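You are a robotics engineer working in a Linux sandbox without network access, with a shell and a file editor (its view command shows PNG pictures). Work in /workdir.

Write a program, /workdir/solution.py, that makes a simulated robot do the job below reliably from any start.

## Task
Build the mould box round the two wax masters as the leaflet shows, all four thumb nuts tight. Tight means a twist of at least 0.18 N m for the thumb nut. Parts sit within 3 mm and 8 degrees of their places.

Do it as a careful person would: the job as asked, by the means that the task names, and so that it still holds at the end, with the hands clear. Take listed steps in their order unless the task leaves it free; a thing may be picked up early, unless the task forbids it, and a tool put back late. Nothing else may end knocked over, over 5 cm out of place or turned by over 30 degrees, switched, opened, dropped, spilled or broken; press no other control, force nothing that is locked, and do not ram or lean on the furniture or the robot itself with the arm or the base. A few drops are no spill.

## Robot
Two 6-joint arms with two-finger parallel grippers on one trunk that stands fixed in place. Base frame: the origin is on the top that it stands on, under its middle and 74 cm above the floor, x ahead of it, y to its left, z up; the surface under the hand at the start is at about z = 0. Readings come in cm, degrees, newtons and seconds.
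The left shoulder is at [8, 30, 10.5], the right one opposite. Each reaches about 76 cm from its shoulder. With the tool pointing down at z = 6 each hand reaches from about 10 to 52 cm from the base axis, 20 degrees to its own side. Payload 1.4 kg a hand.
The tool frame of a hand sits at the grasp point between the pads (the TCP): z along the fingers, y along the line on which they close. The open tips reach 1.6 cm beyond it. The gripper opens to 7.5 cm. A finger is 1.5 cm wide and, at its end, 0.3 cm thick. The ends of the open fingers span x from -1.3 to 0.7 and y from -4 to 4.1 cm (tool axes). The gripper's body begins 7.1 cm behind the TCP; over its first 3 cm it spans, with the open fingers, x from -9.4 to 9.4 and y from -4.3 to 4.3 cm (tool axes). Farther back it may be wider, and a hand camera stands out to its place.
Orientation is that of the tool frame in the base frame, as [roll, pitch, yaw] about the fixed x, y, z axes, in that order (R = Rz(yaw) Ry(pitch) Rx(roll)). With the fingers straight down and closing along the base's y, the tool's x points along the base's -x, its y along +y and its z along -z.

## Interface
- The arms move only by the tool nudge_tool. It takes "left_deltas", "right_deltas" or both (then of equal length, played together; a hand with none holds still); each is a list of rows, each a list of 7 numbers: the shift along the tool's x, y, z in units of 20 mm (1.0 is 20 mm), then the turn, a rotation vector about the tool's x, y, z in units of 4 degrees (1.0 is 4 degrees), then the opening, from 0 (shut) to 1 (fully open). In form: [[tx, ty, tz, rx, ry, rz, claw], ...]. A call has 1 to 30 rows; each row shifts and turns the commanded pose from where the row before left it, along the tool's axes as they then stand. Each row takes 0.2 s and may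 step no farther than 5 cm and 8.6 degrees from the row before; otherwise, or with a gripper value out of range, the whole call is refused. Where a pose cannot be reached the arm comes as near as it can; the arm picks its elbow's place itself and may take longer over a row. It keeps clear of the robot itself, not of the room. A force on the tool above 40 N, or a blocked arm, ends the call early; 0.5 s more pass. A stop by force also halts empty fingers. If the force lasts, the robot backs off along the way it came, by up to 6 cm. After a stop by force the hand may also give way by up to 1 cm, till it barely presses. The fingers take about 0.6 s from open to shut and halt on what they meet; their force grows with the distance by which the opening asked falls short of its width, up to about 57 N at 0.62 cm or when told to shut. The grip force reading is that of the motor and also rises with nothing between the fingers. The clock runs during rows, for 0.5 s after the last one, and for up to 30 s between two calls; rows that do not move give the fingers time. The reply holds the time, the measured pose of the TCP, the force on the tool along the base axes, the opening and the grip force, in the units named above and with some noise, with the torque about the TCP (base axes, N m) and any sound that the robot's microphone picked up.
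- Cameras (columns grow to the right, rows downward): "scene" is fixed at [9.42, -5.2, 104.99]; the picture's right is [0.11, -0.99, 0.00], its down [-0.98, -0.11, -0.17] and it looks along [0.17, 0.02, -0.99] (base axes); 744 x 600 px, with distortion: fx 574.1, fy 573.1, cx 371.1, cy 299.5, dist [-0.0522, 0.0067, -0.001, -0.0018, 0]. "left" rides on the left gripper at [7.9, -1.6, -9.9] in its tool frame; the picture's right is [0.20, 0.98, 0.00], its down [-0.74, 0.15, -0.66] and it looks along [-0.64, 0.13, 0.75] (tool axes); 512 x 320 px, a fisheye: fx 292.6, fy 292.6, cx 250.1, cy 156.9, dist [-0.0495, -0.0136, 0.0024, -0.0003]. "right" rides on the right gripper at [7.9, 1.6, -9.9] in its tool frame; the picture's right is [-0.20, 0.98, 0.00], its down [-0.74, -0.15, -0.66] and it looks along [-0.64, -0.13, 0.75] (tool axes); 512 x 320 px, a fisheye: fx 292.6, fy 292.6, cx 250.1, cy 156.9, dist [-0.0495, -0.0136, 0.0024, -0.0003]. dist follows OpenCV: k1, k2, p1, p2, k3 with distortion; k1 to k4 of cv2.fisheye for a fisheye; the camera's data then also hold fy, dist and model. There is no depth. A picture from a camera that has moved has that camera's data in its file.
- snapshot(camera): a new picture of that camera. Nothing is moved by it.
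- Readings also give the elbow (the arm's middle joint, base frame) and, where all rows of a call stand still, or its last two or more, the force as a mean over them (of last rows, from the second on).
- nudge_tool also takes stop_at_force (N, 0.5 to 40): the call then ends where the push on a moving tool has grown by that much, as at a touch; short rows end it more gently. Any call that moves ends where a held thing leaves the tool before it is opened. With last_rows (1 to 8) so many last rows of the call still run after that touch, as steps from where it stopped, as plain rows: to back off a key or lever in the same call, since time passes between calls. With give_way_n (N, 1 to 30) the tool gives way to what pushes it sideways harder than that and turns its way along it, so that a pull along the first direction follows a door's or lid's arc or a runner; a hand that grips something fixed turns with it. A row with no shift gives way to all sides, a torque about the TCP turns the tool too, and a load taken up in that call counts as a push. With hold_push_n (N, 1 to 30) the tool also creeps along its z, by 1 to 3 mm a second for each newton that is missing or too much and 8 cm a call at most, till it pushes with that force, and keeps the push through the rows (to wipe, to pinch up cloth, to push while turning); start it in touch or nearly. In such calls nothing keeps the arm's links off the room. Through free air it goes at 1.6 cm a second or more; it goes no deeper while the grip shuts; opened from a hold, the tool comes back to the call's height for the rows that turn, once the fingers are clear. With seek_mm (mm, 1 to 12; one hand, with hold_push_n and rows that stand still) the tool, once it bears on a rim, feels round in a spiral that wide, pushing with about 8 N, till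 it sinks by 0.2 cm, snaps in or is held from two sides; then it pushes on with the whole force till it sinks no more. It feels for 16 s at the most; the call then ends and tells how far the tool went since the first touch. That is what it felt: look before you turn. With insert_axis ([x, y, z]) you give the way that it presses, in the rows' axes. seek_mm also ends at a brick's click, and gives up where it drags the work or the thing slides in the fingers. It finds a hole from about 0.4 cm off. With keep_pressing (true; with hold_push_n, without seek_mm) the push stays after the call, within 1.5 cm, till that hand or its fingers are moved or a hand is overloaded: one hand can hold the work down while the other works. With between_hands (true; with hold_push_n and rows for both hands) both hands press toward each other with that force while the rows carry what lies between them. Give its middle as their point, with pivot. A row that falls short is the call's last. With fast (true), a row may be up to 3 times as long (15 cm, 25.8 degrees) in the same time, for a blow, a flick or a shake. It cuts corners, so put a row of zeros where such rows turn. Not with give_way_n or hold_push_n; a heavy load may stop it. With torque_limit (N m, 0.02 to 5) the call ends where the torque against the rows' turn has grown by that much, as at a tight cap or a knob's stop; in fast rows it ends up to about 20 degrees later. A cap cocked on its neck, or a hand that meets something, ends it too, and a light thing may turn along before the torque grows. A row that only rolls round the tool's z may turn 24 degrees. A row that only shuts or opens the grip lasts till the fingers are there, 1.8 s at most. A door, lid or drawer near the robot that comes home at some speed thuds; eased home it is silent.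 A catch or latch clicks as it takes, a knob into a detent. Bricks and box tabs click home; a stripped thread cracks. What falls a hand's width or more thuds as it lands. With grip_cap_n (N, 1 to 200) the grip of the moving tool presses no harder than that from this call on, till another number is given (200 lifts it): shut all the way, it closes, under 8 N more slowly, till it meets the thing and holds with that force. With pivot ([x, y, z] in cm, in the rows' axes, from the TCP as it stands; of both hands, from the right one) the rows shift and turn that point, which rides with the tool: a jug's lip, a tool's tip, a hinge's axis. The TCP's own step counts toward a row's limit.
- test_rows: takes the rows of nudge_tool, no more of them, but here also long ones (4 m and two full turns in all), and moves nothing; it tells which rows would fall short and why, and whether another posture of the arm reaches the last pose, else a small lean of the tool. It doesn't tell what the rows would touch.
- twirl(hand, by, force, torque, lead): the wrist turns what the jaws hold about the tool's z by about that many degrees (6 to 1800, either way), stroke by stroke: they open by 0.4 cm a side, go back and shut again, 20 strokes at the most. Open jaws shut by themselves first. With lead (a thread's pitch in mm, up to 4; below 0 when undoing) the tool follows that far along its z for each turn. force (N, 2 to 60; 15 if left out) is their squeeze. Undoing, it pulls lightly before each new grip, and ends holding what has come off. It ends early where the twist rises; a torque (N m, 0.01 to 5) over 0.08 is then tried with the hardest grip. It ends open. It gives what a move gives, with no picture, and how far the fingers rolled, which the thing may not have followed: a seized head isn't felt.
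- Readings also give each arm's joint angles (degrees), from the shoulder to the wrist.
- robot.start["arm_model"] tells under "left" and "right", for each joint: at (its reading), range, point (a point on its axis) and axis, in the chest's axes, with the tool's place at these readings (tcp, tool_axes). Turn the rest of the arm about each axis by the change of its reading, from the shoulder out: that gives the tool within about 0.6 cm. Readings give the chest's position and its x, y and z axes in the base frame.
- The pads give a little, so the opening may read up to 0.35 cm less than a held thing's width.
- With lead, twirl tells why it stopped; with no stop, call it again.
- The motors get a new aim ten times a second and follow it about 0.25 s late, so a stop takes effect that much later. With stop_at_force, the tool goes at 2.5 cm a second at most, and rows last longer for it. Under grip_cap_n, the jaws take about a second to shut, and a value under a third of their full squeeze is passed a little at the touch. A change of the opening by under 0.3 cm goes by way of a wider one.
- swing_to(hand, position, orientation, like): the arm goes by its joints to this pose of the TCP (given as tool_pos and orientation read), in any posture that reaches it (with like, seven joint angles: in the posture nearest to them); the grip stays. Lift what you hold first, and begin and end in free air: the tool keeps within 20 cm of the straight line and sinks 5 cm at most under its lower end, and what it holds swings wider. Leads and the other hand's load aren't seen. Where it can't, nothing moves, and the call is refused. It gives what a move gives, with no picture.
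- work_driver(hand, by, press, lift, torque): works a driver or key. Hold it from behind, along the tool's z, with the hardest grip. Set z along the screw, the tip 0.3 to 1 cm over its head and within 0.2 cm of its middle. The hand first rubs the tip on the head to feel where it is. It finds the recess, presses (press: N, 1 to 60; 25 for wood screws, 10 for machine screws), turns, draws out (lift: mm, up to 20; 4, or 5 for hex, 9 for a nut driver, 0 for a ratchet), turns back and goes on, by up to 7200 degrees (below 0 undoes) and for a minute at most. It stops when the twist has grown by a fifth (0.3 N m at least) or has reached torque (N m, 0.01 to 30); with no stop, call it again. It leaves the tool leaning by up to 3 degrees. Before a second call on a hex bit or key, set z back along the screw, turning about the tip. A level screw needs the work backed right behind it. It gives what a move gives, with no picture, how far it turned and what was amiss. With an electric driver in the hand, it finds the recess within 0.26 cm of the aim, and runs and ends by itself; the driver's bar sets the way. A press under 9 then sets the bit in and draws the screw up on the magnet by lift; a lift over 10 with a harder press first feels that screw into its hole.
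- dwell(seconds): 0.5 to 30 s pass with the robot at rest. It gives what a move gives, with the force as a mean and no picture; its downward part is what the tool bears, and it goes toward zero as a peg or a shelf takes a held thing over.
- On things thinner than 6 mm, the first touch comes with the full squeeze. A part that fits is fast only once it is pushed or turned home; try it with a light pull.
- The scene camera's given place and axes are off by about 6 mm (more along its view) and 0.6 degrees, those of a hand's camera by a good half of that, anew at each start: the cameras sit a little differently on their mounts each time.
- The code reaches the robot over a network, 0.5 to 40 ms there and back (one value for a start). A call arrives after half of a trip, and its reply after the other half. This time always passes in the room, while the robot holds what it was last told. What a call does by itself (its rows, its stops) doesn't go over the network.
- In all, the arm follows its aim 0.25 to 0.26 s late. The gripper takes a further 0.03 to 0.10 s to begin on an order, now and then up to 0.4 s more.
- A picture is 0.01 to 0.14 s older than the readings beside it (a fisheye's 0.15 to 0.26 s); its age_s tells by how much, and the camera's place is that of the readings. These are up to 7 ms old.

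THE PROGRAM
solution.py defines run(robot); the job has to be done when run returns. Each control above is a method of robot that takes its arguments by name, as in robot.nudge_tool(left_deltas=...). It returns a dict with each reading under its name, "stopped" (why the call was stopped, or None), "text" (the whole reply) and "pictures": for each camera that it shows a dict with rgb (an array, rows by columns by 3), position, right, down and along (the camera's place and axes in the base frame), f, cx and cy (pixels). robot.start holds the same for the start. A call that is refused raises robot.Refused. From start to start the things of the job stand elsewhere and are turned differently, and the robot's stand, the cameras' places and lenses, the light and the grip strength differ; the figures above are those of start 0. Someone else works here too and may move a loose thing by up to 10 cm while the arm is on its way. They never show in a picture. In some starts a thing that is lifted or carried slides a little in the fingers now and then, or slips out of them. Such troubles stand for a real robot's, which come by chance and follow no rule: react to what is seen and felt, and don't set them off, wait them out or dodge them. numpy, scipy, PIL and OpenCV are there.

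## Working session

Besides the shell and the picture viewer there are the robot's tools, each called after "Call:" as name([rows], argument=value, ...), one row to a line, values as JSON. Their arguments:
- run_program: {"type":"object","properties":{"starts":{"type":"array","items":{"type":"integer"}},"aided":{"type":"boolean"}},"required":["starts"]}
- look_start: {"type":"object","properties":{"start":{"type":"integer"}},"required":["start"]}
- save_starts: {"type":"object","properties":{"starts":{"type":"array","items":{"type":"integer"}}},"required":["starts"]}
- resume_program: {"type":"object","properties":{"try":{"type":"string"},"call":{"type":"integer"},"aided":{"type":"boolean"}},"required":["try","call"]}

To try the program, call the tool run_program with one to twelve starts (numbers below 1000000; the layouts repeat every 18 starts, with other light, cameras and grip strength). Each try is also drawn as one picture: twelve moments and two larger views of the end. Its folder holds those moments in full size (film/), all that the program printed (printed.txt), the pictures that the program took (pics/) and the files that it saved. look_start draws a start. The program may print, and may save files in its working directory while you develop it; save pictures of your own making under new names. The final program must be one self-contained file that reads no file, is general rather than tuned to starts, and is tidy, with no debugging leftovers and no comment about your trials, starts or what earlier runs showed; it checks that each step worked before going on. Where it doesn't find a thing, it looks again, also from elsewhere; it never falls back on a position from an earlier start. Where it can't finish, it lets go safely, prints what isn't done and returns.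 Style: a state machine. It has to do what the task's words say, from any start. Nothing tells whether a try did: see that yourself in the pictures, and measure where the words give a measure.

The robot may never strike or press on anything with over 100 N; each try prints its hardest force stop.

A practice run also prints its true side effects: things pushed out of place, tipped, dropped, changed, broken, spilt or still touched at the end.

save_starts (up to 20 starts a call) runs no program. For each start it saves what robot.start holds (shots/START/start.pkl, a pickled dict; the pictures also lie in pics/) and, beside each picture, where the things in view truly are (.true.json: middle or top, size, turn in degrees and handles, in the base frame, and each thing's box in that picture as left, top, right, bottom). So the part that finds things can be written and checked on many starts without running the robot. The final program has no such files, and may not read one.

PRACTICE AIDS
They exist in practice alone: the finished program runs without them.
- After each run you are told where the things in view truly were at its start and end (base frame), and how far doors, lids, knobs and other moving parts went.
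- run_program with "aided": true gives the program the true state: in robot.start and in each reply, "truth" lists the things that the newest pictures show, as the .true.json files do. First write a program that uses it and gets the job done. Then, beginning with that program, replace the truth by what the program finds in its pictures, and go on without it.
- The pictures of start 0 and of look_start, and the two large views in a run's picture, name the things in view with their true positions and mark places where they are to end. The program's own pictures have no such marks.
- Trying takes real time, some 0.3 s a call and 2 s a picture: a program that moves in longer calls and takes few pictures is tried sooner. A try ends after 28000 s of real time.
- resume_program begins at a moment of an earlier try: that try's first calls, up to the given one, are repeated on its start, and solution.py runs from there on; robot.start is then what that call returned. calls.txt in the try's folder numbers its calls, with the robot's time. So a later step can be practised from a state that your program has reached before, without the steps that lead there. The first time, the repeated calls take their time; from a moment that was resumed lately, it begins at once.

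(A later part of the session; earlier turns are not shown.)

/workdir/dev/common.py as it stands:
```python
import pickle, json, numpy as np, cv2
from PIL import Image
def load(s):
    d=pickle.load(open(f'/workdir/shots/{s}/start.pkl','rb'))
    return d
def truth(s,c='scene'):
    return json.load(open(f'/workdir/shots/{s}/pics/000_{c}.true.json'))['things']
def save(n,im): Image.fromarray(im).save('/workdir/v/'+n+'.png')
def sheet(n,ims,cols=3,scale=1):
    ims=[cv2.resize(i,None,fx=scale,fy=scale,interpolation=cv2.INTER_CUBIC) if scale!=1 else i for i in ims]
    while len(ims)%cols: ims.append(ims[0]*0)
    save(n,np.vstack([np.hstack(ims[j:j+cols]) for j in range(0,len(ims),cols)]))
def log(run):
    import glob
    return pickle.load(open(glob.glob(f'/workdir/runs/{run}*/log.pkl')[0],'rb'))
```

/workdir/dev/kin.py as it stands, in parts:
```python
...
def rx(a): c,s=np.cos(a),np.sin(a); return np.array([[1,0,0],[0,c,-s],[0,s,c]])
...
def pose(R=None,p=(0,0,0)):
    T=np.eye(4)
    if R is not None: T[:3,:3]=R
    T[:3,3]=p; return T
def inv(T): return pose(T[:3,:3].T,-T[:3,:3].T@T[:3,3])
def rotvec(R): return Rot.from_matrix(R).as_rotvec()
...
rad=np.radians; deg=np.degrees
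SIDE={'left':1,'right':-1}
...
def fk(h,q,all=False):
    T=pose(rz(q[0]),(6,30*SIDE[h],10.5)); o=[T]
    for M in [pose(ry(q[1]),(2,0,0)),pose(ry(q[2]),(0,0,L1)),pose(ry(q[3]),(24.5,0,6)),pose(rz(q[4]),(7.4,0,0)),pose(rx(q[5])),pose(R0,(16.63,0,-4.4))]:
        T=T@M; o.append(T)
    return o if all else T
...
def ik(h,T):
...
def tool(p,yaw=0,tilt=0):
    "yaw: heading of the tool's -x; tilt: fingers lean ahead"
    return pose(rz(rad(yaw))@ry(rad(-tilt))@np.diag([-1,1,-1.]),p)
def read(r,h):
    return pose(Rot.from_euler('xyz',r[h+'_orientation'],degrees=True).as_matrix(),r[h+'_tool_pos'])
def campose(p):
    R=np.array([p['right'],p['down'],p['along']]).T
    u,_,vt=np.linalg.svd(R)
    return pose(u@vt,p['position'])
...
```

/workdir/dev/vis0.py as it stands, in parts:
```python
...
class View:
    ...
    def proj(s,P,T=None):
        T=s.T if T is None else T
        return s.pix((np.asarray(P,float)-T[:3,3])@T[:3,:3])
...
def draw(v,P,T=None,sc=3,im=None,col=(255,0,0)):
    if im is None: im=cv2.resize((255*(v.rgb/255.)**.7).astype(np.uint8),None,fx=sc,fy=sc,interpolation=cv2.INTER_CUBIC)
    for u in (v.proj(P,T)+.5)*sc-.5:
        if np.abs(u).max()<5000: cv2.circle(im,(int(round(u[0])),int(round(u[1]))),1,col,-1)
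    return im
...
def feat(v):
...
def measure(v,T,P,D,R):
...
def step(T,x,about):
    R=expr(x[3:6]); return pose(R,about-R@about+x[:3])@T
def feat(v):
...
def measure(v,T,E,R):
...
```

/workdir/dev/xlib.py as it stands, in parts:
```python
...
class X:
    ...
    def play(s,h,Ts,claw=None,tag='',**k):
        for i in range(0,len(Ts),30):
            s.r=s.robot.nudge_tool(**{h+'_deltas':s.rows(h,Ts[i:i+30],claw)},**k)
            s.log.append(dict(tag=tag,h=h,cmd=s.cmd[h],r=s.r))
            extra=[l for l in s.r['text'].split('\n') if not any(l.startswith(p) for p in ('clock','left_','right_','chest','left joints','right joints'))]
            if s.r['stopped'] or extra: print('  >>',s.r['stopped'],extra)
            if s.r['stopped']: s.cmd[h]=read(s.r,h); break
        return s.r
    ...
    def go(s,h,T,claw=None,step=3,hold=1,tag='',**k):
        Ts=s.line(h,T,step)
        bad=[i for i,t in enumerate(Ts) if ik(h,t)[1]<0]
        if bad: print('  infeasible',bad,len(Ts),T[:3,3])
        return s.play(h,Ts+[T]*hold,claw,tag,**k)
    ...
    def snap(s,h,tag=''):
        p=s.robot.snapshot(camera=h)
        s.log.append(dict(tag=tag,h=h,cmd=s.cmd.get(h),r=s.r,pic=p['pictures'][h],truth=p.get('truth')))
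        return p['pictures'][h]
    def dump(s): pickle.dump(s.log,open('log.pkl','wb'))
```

View /workdir/v/a.png

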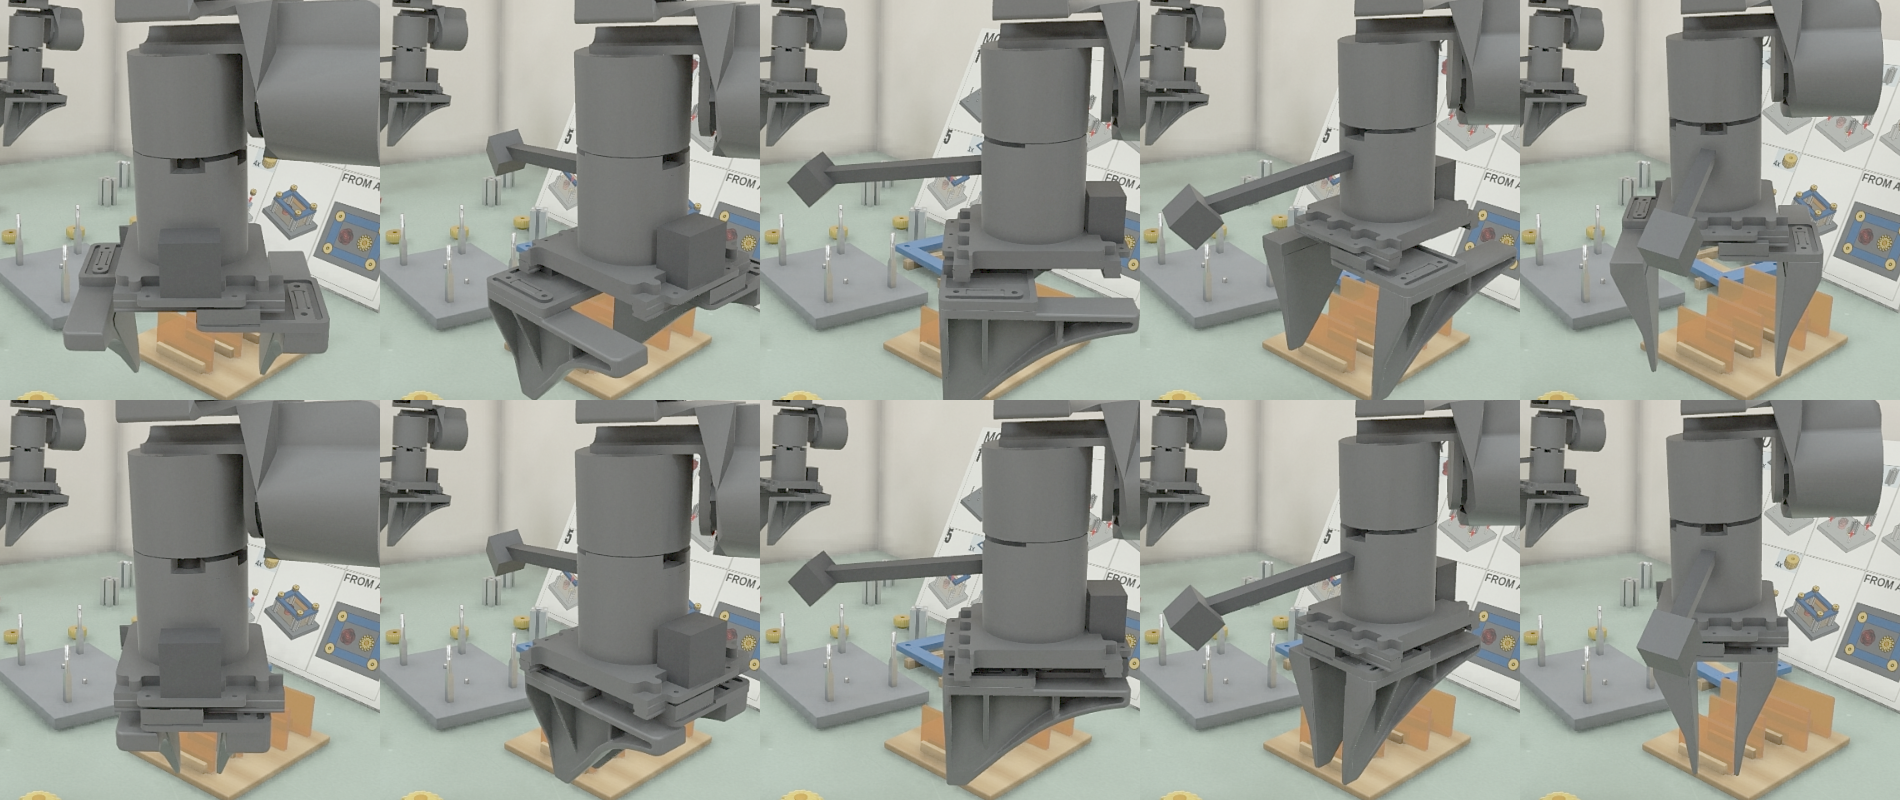

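View /workdir/v/b.png

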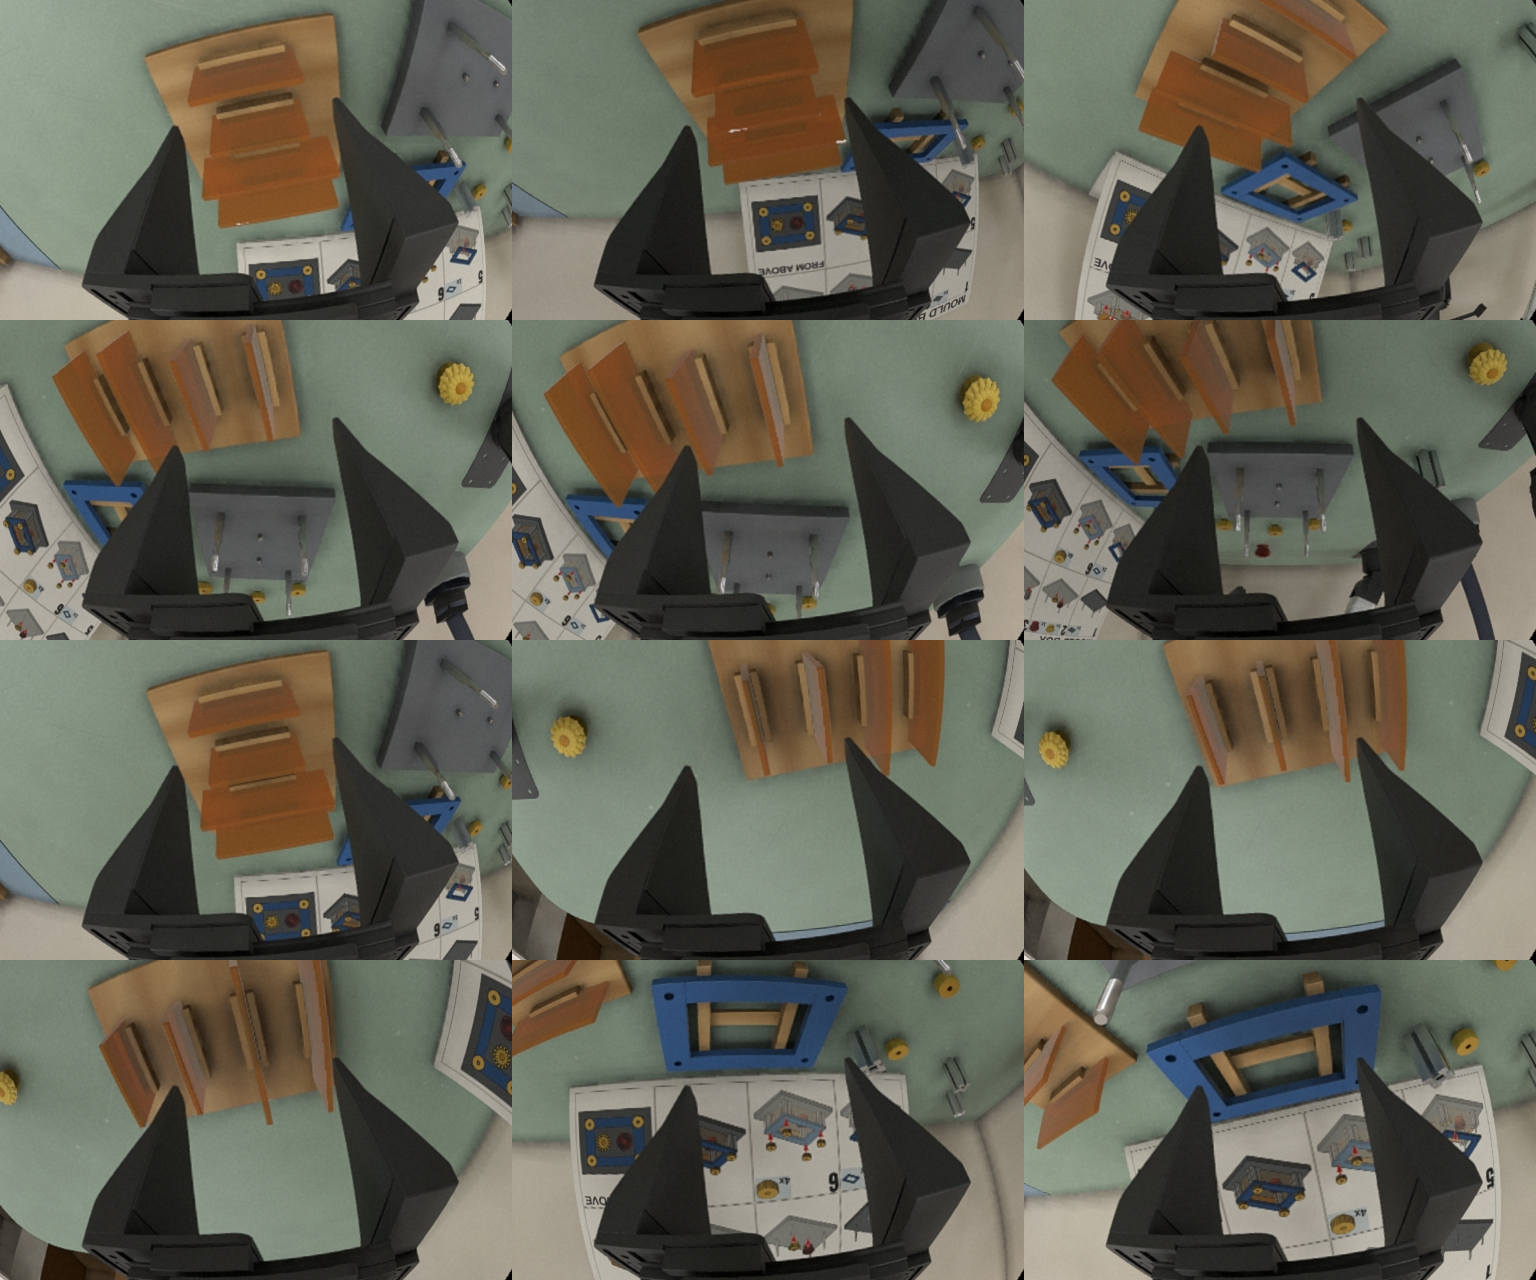

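```bash
cd /workdir/dev; cat > a3.py <<'E'
from common import *
from vis0 import *
L=[e for e in log('005') if e['tag']=='grip']
o=[]
for k,pl in ((5,'y'),(4,'y'),(9,'x'),(8,'x')):
    e=L[k]; v=View(e['pic']); T=read(e['r'],'right'); g=e['r']['right_finger_gap']/2
    eye=(inv(T)@v.T)[:3,3]; print(eye)
    if pl=='y': G=np.array([(x,g*np.sign(eye[1]),z) for x in range(-10,10) for z in range(-12,3)],float)
    else: G=np.array([(0.5,y,z) for y in range(-7,8) for z in range(-12,3)],float)
    W=G@T[:3,:3].T+T[:3,3]
    im=draw(v,W,sc=2.5); im=draw(v,W[(G[:,2]==0)|(G[:,0 if pl=='y' else 1]==0)],sc=2.5,im=im,col=(0,0,255))
    u=(v.proj(T[:3,3])*2.5).astype(int); im=np.pad(im,((0,0),(0,500),(0,0)))
    o.append(im[u[1]-520:u[1]+100,u[0]-400:u[0]+400])
sheet('a',o,2)
E
python3 a3.py
```

```text
[ -0.25295471 -40.38134292 -21.17047373]
[ -0.31397049 -40.40103533 -21.17058023]
[ 40.43122392  -0.21698443 -21.17025154]
[ 4.04118093e+01 -4.92199010e-03 -2.12205642e+01]
```

View /workdir/v/a.png

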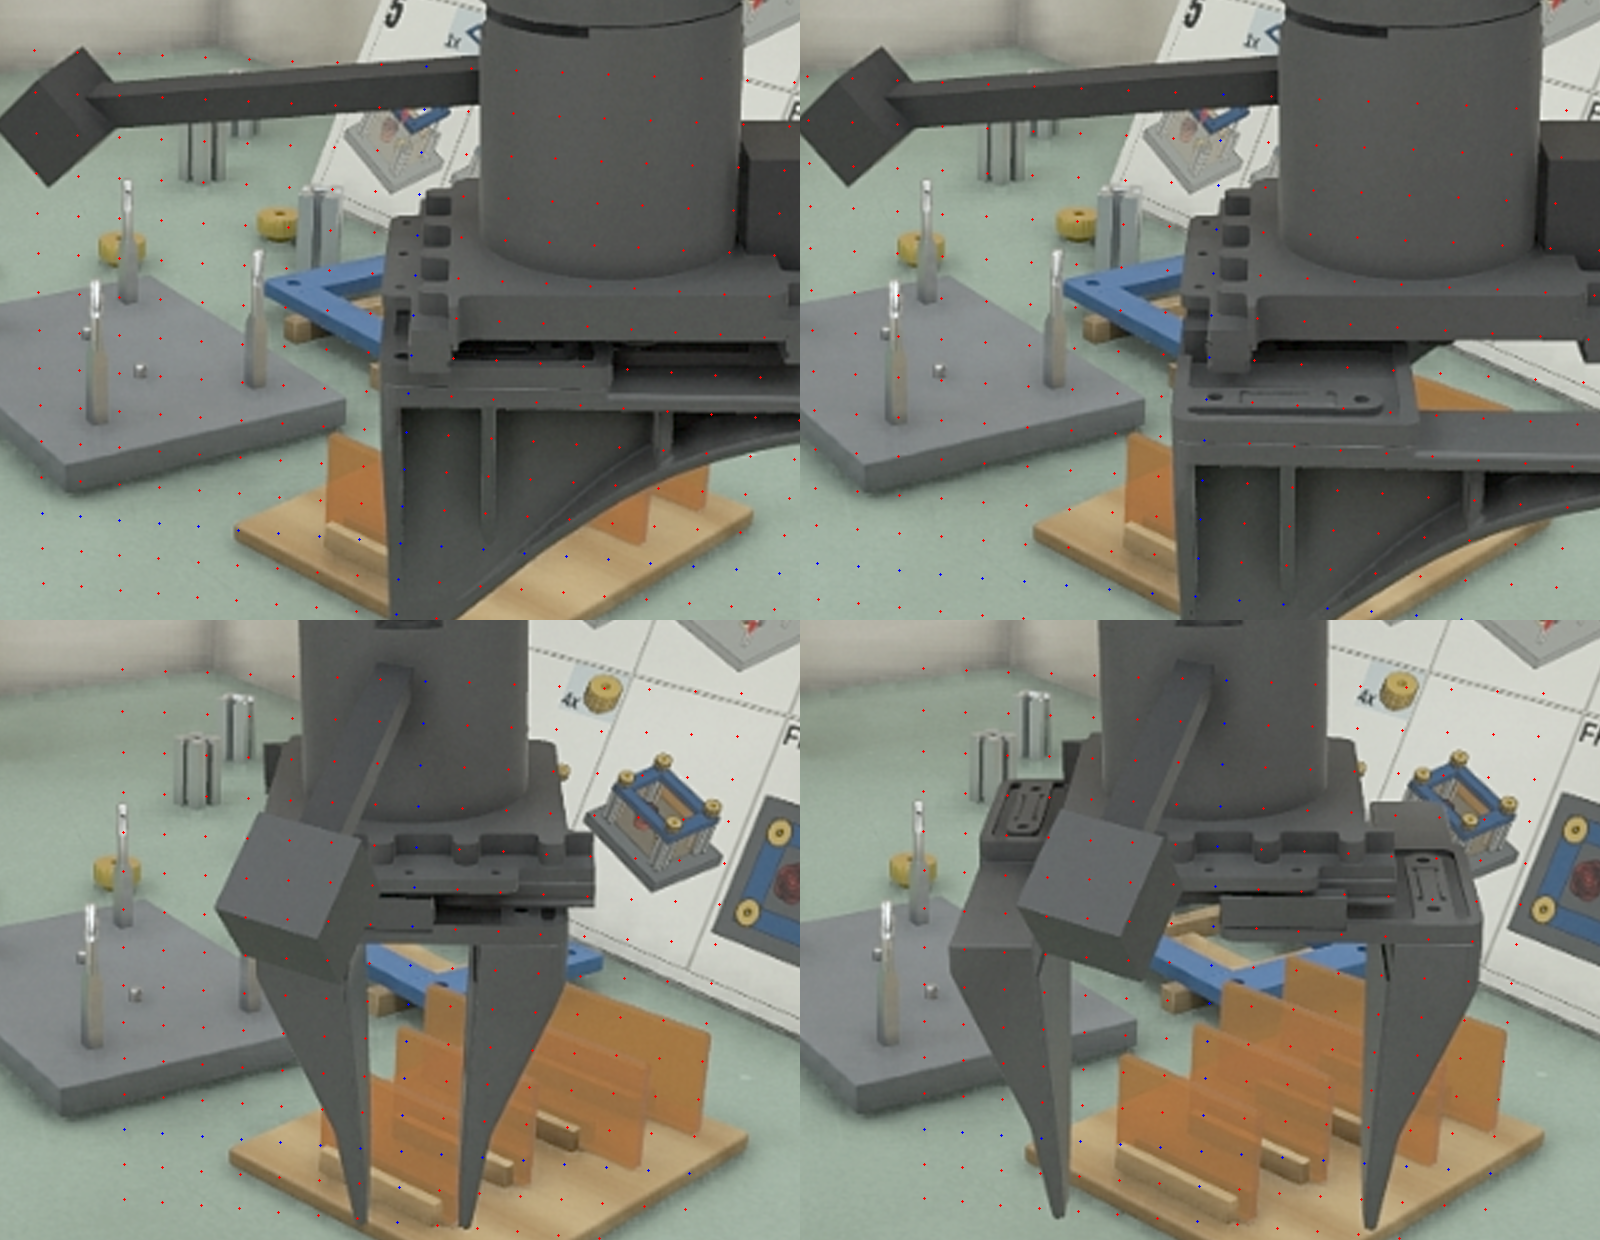

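```bash
cd /workdir/dev; cat > a4.py <<'E'
from common import *
from vis0 import *
np.set_printoptions(precision=2,suppress=True,linewidth=200)
o=[]
g=lambda im:(255*(im/255.)**.5).astype(np.uint8)
for s,h in((3,'right'),(0,'left')):
    d=load(s); v=View(d['pictures'][h]); T=inv(read(d,h))@v.T
    for sg in(-1,1):
        G=np.array([(x,sg*3.75,z) for x in(.5,-1) for z in np.arange(1.6,-3,-.5)])
        im=draw(v,G,T,sc=6); u=(v.proj([0,sg*3.75,1.6],T)*6).astype(int); o.append(im[u[1]-100:u[1]+500,u[0]-200:u[0]+200])
sheet('a',o,4)
for h in SIDE:
    M=np.array([np.r_[(inv(read(load(s),h))@campose(load(s)['pictures'][h]))[:3,3],deg(rotvec((inv(read(load(s),h))@campose(load(s)['pictures'][h]))[:3,:3]))] for s in range(18)])
    print(M.mean(0),M.std(0))
    print(np.array([[load(s)['pictures'][h][k] for k in('f','fy','cx','cy')]+list(load(s)['pictures'][h]['dist']) for s in range(18)]).std(0))
E
python3 a4.py
```

```text
[  7.9   -1.63  -9.81 -34.37 -27.97  74.71] [0.06 0.04 0.02 0.05 0.05 0.06]
[0. 0. 0. 0. 0. 0. 0. 0.]
[  7.9    1.62 -10.01 -29.55 -36.23  96.83] [0.06 0.08 0.02 0.07 0.05 0.05]
[0. 0. 0. 0. 0. 0. 0. 0.]
```

View /workdir/v/a.png

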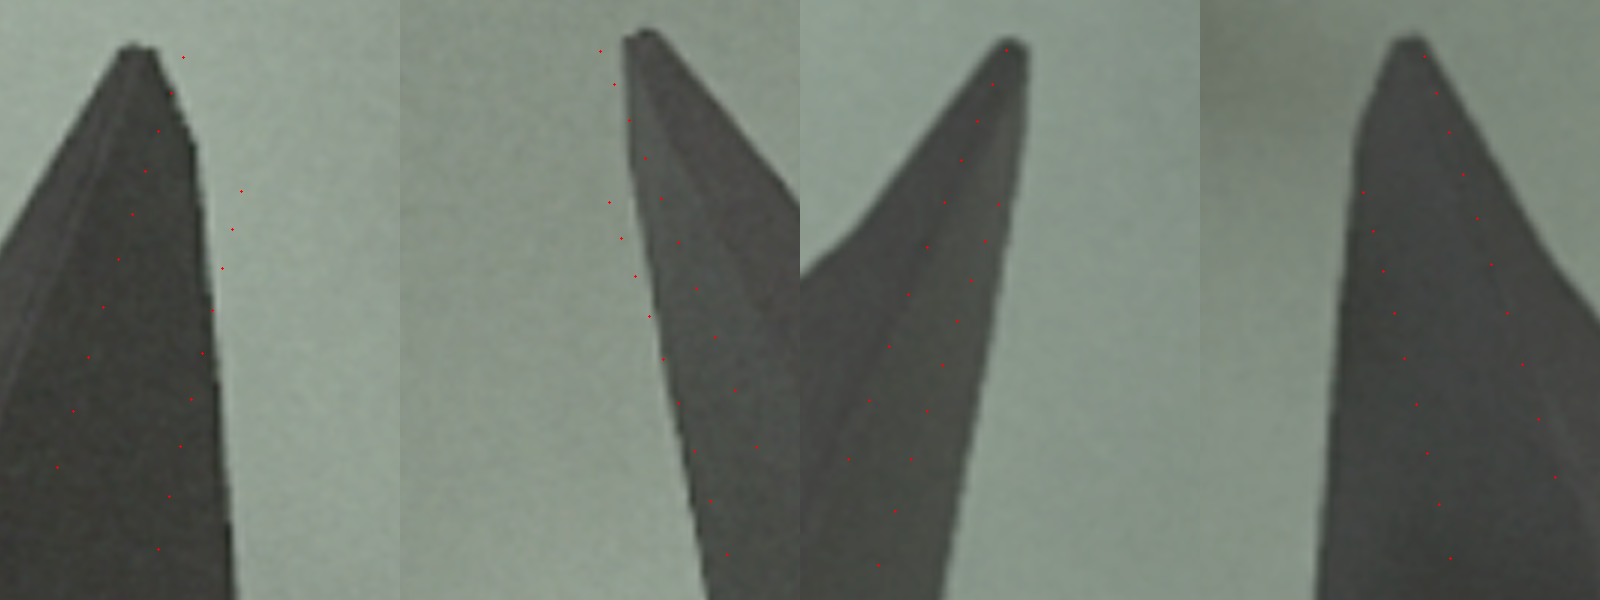

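```bash
cd /workdir/dev; cat > a5.py <<'E'
from common import *
from vis0 import *
from scipy.optimize import least_squares
from scipy.sparse import lil_matrix
np.set_printoptions(precision=2,suppress=True,linewidth=200)
def ed(a,b,out,n,lo=.12,hi=.88):
    a=np.array(a,float);b=np.array(b,float); t=np.linspace(lo,hi,n)[:,None]
    return np.c_[a+t*(b-a),np.tile((b-a)/np.linalg.norm(b-a),(n,1)),np.tile(out,(n,1)),np.tile((1,0,0),(n,1))]
def model(g,gap):
    x0,t0,t1,t2,x2,xb0,xb1,y0,y1,zt=g; l=[]
    for s in(-1,1):
        h=gap/2
        l+=[ed((x0,s*(h+t0),1.6),(x0,s*(h+t1),-.8),(0,s,0),14),ed((x0,s*(h+t1),-.8),(x2,s*(h+t2),-4.2),(0,s,0),14,.15,.8)]
        l+=[ed((x0,s*(h+y0),zt),(x0,s*(h+t0),zt),(0,0,1),3,.3,.7)]
        a=ed((xb0,s*(h+y0),1.6),(xb1,s*(h+y1),-2),(0,-s,0),14); b=ed((x0,s*(h+y0),zt),(xb0,s*(h+y0),1.6),(0,-s,0),5,.25,.8)
        if gap<5: a[:,9]=b[:,9]=np.nan
        l+=[a,b]
    return np.vstack(l)
g0=np.array([.4,.25,.75,2.2,.4,-.6,-3.8,0,0,1.6])
V=[]
for s in range(18):
    d=load(s)
    for h in SIDE: V.append((View(d['pictures'][h]),h,d[h+'_finger_gap'],len(V),inv(read(d,h))@campose(d['pictures'][h])))
for e in log('004'):
    if e['tag']=='claw' and e['r'][e['h']+'_finger_gap']>.5: V.append((View(e['pic']),e['h'],e['r'][e['h']+'_finger_gap'],int(e['h']=='right'),V[int(e['h']=='right')][4]))
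for v in V: feat(v[0]); v[0].mask*=0
z=np.r_[g0,np.zeros(36*6)]; sig=np.r_[[.2]*3,[rad(.25)]*3]
for R in (6,4,2.5,2):
    M=[]
    for v,h,gap,k,T0 in V:
        E=model(z[:10],gap); bad=np.isnan(E[:,9]); E[bad,9]=1; q,n,w=measure(v,step(T0,z[10+6*k:16+6*k],T0[:3,3]),E,R); M.append((q,n,w*~bad))
    def F(z):
        o=[w*((v.proj(model(z[:10],gap)[:,:3],step(T0,z[10+6*k:16+6*k],T0[:3,3]))-q)*n).sum(1) for (v,h,gap,k,T0),(q,n,w) in zip(V,M)]
        return np.concatenate(o+[(z[10:].reshape(-1,6)/sig).ravel()*.4,(z[:10]-g0)*1,[(z[9]-1.6)*100]])
    N=len(M[0][0]); S=lil_matrix((len(F(z)),len(z)))
    for i,v in enumerate(V): S[i*N:(i+1)*N,:10]=1; S[i*N:(i+1)*N,10+6*v[3]:16+6*v[3]]=1
    for i in range(216): S[len(V)*N+i,10+i]=1
    S[-11:,:10]=1
    z=least_squares(F,z,loss='soft_l1',f_scale=.5,jac_sparsity=S,x_scale=np.r_[[.1]*10,np.tile(sig,36)],max_nfev=15).x
    print(np.round(z[:10],3).tolist(),np.sqrt(np.mean(F(z)[:len(V)*N]**2)))
X=z[10:].reshape(-1,6).copy(); X[:,3:]=deg(X[:,3:])
print(X[::2].mean(0),X[::2].std(0));print(X[1::2].mean(0),X[1::2].std(0)); print(X[:6])
r=F(z)[:len(V)*N].reshape(-1,N); print(np.median(r[:36:2],0));print(np.median(r[1:36:2],0))
E
time python3 a5.py
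```

```text
[0.487, 0.295, 0.705, 2.101, 0.485, -0.686, -3.689, -0.026, 0.05, 1.635] 1.1565838160832265
[0.469, 0.301, 0.718, 2.119, 0.482, -0.775, -3.968, -0.028, 0.124, 1.762] 0.5582128423307459
[0.474, 0.306, 0.722, 2.112, 0.496, -0.81, -3.966, -0.026, 0.132, 1.779] 0.3186740568178446
[0.475, 0.307, 0.724, 2.113, 0.496, -0.818, -3.975, -0.026, 0.134, 1.786] 0.26636860050595806
[-0.05 -0.06  0.04 -0.2  -0.1   0.03] [0.28 0.19 0.34 0.21 0.27 0.22]
[ 0.08 -0.07  0.36 -0.28 -0.22 -0.07] [0.3  0.31 0.49 1.05 1.18 0.22]
[[ 0.44 -0.1  -0.55 -0.44 -0.32  0.33]
 [-0.3  -0.27  0.93 -0.01 -0.31  0.29]
 [-0.42  0.12  0.46 -0.12  0.08 -0.09]
 [ 0.06 -0.32  0.11  0.19 -0.08 -0.13]
 [ 0.17 -0.28 -0.43  0.05 -0.45 -0.06]
 [-0.17 -0.01  0.43  0.03 -0.01  0.02]]
[ 0.21  0.2   0.15  0.18  0.15  0.08  0.09  0.08  0.03  0.06 -0.    0.01 -0.08 -0.07  0.18  0.16  0.14  0.17  0.14  0.07 -0.    0.01  0.   -0.03 -0.07 -0.13 -0.17 -0.18 -0.03 -0.11 -0.16  0.32  0.15
 -0.   -0.18 -0.26 -0.22 -0.17 -0.05 -0.06  0.01  0.13  0.13  0.25  0.26  0.3   0.18  0.08  0.09  0.24 -0.03 -0.05 -0.06 -0.04 -0.04 -0.1  -0.13 -0.14 -0.13 -0.16 -0.16 -0.16 -0.16 -0.15  0.03  0.07
 -0.01  0.06  0.03 -0.01  0.06  0.02 -0.01  0.03 -0.01 -0.03  0.05  0.01  0.28  0.12  0.05  0.4   0.27  0.   -0.07 -0.19 -0.18 -0.13 -0.18 -0.16 -0.07 -0.06 -0.07 -0.03  0.08  0.16 -0.06 -0.27 -0.37
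 -0.22]
[ 0.08  0.05  0.08  0.09  0.06  0.01 -0.    0.01  0.06  0.02 -0.    0.   -0.03 -0.04  0.1   0.09  0.05  0.05  0.04  0.02  0.03  0.04  0.    0.02 -0.   -0.02 -0.02 -0.03  0.1   0.    0.    0.4   0.28
  0.19 -0.01 -0.03 -0.05 -0.04  0.   -0.    0.03  0.08  0.14  0.07  0.25  0.16 -0.03 -0.23 -0.4  -0.17  0.02  0.01  0.01  0.03 -0.03 -0.04  0.   -0.07 -0.11 -0.12 -0.09 -0.12 -0.13 -0.16  0.14  0.1
  0.12  0.03  0.09  0.    0.05  0.01  0.    0.   -0.02 -0.   -0.04 -0.07 -0.03 -0.19 -0.14  0.28  0.13 -0.19 -0.28 -0.31 -0.31 -0.26 -0.22 -0.13 -0.09  0.02  0.08  0.11  0.16  0.35  0.11 -0.01 -0.08
  0.13]
real	0m23.568s
user	0m23.324s
sys	0m0.396s
```

```bash
cd /workdir; cat > solution.py <<'E'
import sys; sys.path.insert(0,'/workdir/dev')
from xlib import *
def run(robot):
    x=X(robot); rng=np.random.default_rng(1)
    s0=robot.start['pictures']['scene']['position']
    c=np.array([32.5,-5.5 if s0[1]>-120 else 4.5,1.2])
    try:
        for h in ('right','left'):
            sg=SIDE[h]; x.snap(h,'claw')
            x.go(h,tool((30,25*sg,17),-20*sg,15))
            n=0;views=[]
            while n<22:
                yaw=-sg*rng.uniform(-45,135); tilt=rng.uniform(-8,28); roll=rng.uniform(-20,20); d=rng.uniform(20,27)
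                R=tool((0,0,0),yaw,tilt)[:3,:3]@rx(rad(roll)); a=rad(rng.uniform(23,29))
                T=pose(R,c-R@(np.array([7.9,0,-9.9])+d*np.array([-np.sin(a),0,np.cos(a)])))
                if T[2,3]>11.5 and ik(h,T)[1]>3: views.append(T); n+=1
            for T in views:
                q0=ik(h,x.cmd[h])[0]; q1=ik(h,T)[0]; m=int(np.abs(deg(q1-q0)).max()/5)+2
                Ts=[fk(h,q0+(q1-q0)*k/m) for k in range(1,m+1)]
                for t in Ts: t[2,3]=max(t[2,3],11.5)
                x.play(h,Ts+[T]); x.snap(h,'plate')
            x.go(h,tool((24,25*sg,17),-20*sg,15)); x.go(h,tool((24,38*sg,17),0,15))
    finally: x.dump()
E
```

```text
(no output)
```

Call:
run_program(starts=[4,16,10], aided=true)

```text
start 4: the program ran to its end; ended at 149 s after 97 calls; force stops 0; side effects: none; picture: runs/006_start4/film.png
truly, at the start (base frame, cm): red master rose middle [49.8, 18.3, 1.3], turned -164.0 degrees; grooved post middle [22.7, -17.7, 2.3], turned -2.0 degrees; grooved post middle [19.6, 36.8, 2.3], turned -25.0 degrees; grooved post middle [35.3, 18.5, 2.3], turned -132.0 degrees; grooved post middle [35.2, 28.4, 2.3], turned -76.0 degrees; long amber wall middle [33.8, -34.8, 3.0], turned -96.0 degrees; long amber wall middle [29.6, -34.3, 3.0], turned -96.0 degrees; short amber wall middle [25.4, -33.8, 3.0], turned -96.0 degrees; short amber wall middle [21.2, -33.4, 3.0], turned -96.0 degrees; blue top frame middle [47.6, -4.3, 1.6], turned -89.0 degrees; thumb nut middle [26.1, 7.2, 0.8], turned 125.0 degrees; thumb nut middle [31.2, 23.3, 0.8], turned -165.0 degrees; thumb nut middle [45.8, 8.2, 0.8], turned 39.0 degrees; thumb nut middle [19.7, 8.4, 0.8], turned 172.0 degrees; wall rest middle [27.5, -34.1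, 0.9], turned -96.0 degrees; mould box plate middle [32.5, -5.5, 4.1], turned -90.0 degrees
truly, at the end (base frame, cm): red master rose middle [49.8, 18.3, 1.3], turned -164.0 degrees; yellow master daisy middle [19.2, -10.8, 1.1], turned -150.0 degrees; grooved post middle [22.7, -17.7, 2.3], turned -2.0 degrees; grooved post middle [19.6, 36.8, 2.3], turned -25.0 degrees; grooved post middle [35.3, 18.5, 2.3], turned -132.0 degrees; grooved post middle [35.2, 28.4, 2.3], turned -76.0 degrees; long amber wall middle [33.8, -34.8, 3.0], turned -96.0 degrees; long amber wall middle [29.6, -34.3, 3.0], turned -96.0 degrees; short amber wall middle [25.4, -33.8, 3.0], turned -96.0 degrees; short amber wall middle [21.2, -33.4, 3.0], turned -96.0 degrees; blue top frame middle [47.6, -4.3, 1.6], turned -89.0 degrees; thumb nut middle [26.1, 7.2, 0.8], turned 125.0 degrees; thumb nut middle [31.2, 23.3, 0.8], turned -165.0 degrees; thumb nut middle [45.8, 8.2, 0.8], turned 39.0 degrees; thumb nut middle [19.7, 8.4, 0.8], turned 172.0 degrees; wall rest middle [27.5, -34.1, 0.9], turned -96.0 degrees

start 16: the program ran to its end; ended at 166 s after 98 calls; force stops 0; side effects: none; picture: runs/006_start16/film.png
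truly, at the start (base frame, cm): red master rose middle [12.6, -1.6, 1.3], turned -49.0 degrees; grooved post middle [52.0, 21.8, 2.3], turned -126.0 degrees; grooved post middle [17.9, 38.2, 2.3], turned 25.0 degrees; grooved post middle [29.1, 36.6, 2.3], turned -81.0 degrees; grooved post middle [44.6, 38.9, 2.3], turned 164.0 degrees; long amber wall middle [50.6, -27.2, 3.0], turned -112.0 degrees; long amber wall middle [46.7, -25.6, 3.0], turned -112.0 degrees; short amber wall middle [42.8, -24.1, 3.0], turned -112.0 degrees; short amber wall middle [38.9, -22.5, 3.0], turned -112.0 degrees; blue top frame middle [47.9, -2.8, 1.6], turned -101.0 degrees; thumb nut middle [45.3, 25.8, 0.8], turned -155.0 degrees; thumb nut middle [27.5, 22.4, 0.8], turned 163.0 degrees; thumb nut middle [40.3, 23.0, 0.8], turned 157.0 degrees; thumb nut middle [26.8, 30.0, 0.8], turned -100.0 degrees; wall rest middle [44.8, -24.9, 0.9], turned -112.0 degrees; mould box plate middle [32.5, 4.5, 4.1], turned -90.0 degrees
truly, at the end (base frame, cm): red master rose middle [12.6, -1.6, 1.3], turned -49.0 degrees; yellow master daisy middle [18.9, -8.5, 1.1], turned 16.0 degrees; grooved post middle [52.0, 21.8, 2.3], turned -126.0 degrees; grooved post middle [17.9, 38.2, 2.3], turned 25.0 degrees; grooved post middle [29.1, 36.6, 2.3], turned -81.0 degrees; grooved post middle [44.6, 38.9, 2.3], turned 164.0 degrees; long amber wall middle [50.6, -27.2, 3.0], turned -112.0 degrees; long amber wall middle [46.7, -25.6, 3.0], turned -112.0 degrees; short amber wall middle [42.8, -24.1, 3.0], turned -112.0 degrees; short amber wall middle [38.9, -22.5, 3.0], turned -112.0 degrees; blue top frame middle [47.9, -2.8, 1.6], turned -101.0 degrees; thumb nut middle [45.3, 25.8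, 0.8], turned -155.0 degrees; thumb nut middle [27.5, 22.4, 0.8], turned 163.0 degrees; thumb nut middle [40.3, 23.0, 0.8], turned 157.0 degrees; thumb nut middle [26.8, 30.0, 0.8], turned -100.0 degrees; wall rest middle [44.8, -24.9, 0.9], turned -112.0 degrees

start 10: the program ran to its end; ended at 150 s after 97 calls; force stops 0; side effects: none; picture: runs/006_start10/film.png
truly, at the start (base frame, cm): red master rose middle [25.0, 12.4, 1.3], turned -158.0 degrees; yellow master daisy middle [16.4, -24.7, 1.1], turned 88.0 degrees; grooved post middle [43.6, -20.9, 2.3], turned -15.0 degrees; grooved post middle [13.2, 16.5, 2.3], turned 72.0 degrees; grooved post middle [16.9, -2.7, 2.3], turned 19.0 degrees; grooved post middle [34.8, 23.8, 2.3], turned 178.0 degrees; long amber wall middle [36.7, -36.0, 3.0], turned -92.0 degrees; long amber wall middle [32.5, -35.9, 3.0], turned -92.0 degrees; short amber wall middle [28.3, -35.7, 3.0], turned -92.0 degrees; short amber wall middle [24.1, -35.6, 3.0], turned -92.0 degrees; blue top frame middle [48.4, -5.4, 1.6], turned -87.0 degrees; thumb nut middle [51.0, 9.7, 0.8], turned -142.0 degrees; thumb nut middle [41.1, 9.9, 0.8], turned -85.0 degrees; thumb nut middle [44.6, 27.8, 0.8], turned -70.0 degrees; wall rest middle [30.4, -35.8, 0.9], turned -92.0 degrees; mould box plate middle [32.5, -5.5, 4.1], turned -90.0 degrees
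truly, at the end (base frame, cm): red master rose middle [25.0, 12.4, 1.3], turned -158.0 degrees; yellow master daisy middle [16.4, -24.7, 1.1], turned 88.0 degrees; grooved post middle [43.6, -20.9, 2.3], turned -15.0 degrees; grooved post middle [13.2, 16.5, 2.3], turned 72.0 degrees; grooved post middle [16.9, -2.7, 2.3], turned 19.0 degrees; grooved post middle [34.8, 23.8, 2.3], turned 178.0 degrees; long amber wall middle [36.7, -36.0, 3.0], turned -92.0 degrees; long amber wall middle [32.5, -35.9, 3.0], turned -92.0 degrees; short amber wall middle [28.3, -35.7, 3.0], turned -92.0 degrees; short amber wall middle [24.1, -35.6, 3.0], turned -92.0 degrees; blue top frame middle [48.4, -5.4, 1.6], turned -87.0 degrees; thumb nut middle [51.0, 9.7, 0.8], turned -142.0 degrees; thumb nut middle [41.1, 9.9, 0.8], turned -85.0 degrees; thumb nut middle [44.6, 27.8, 0.8], turned -70.0 degrees; thumb nut middle [17.4, 33.6, 0.8], turned 20.0 degrees; wall rest middle [30.4, -35.8, 0.9], turned -92.0 degrees
```

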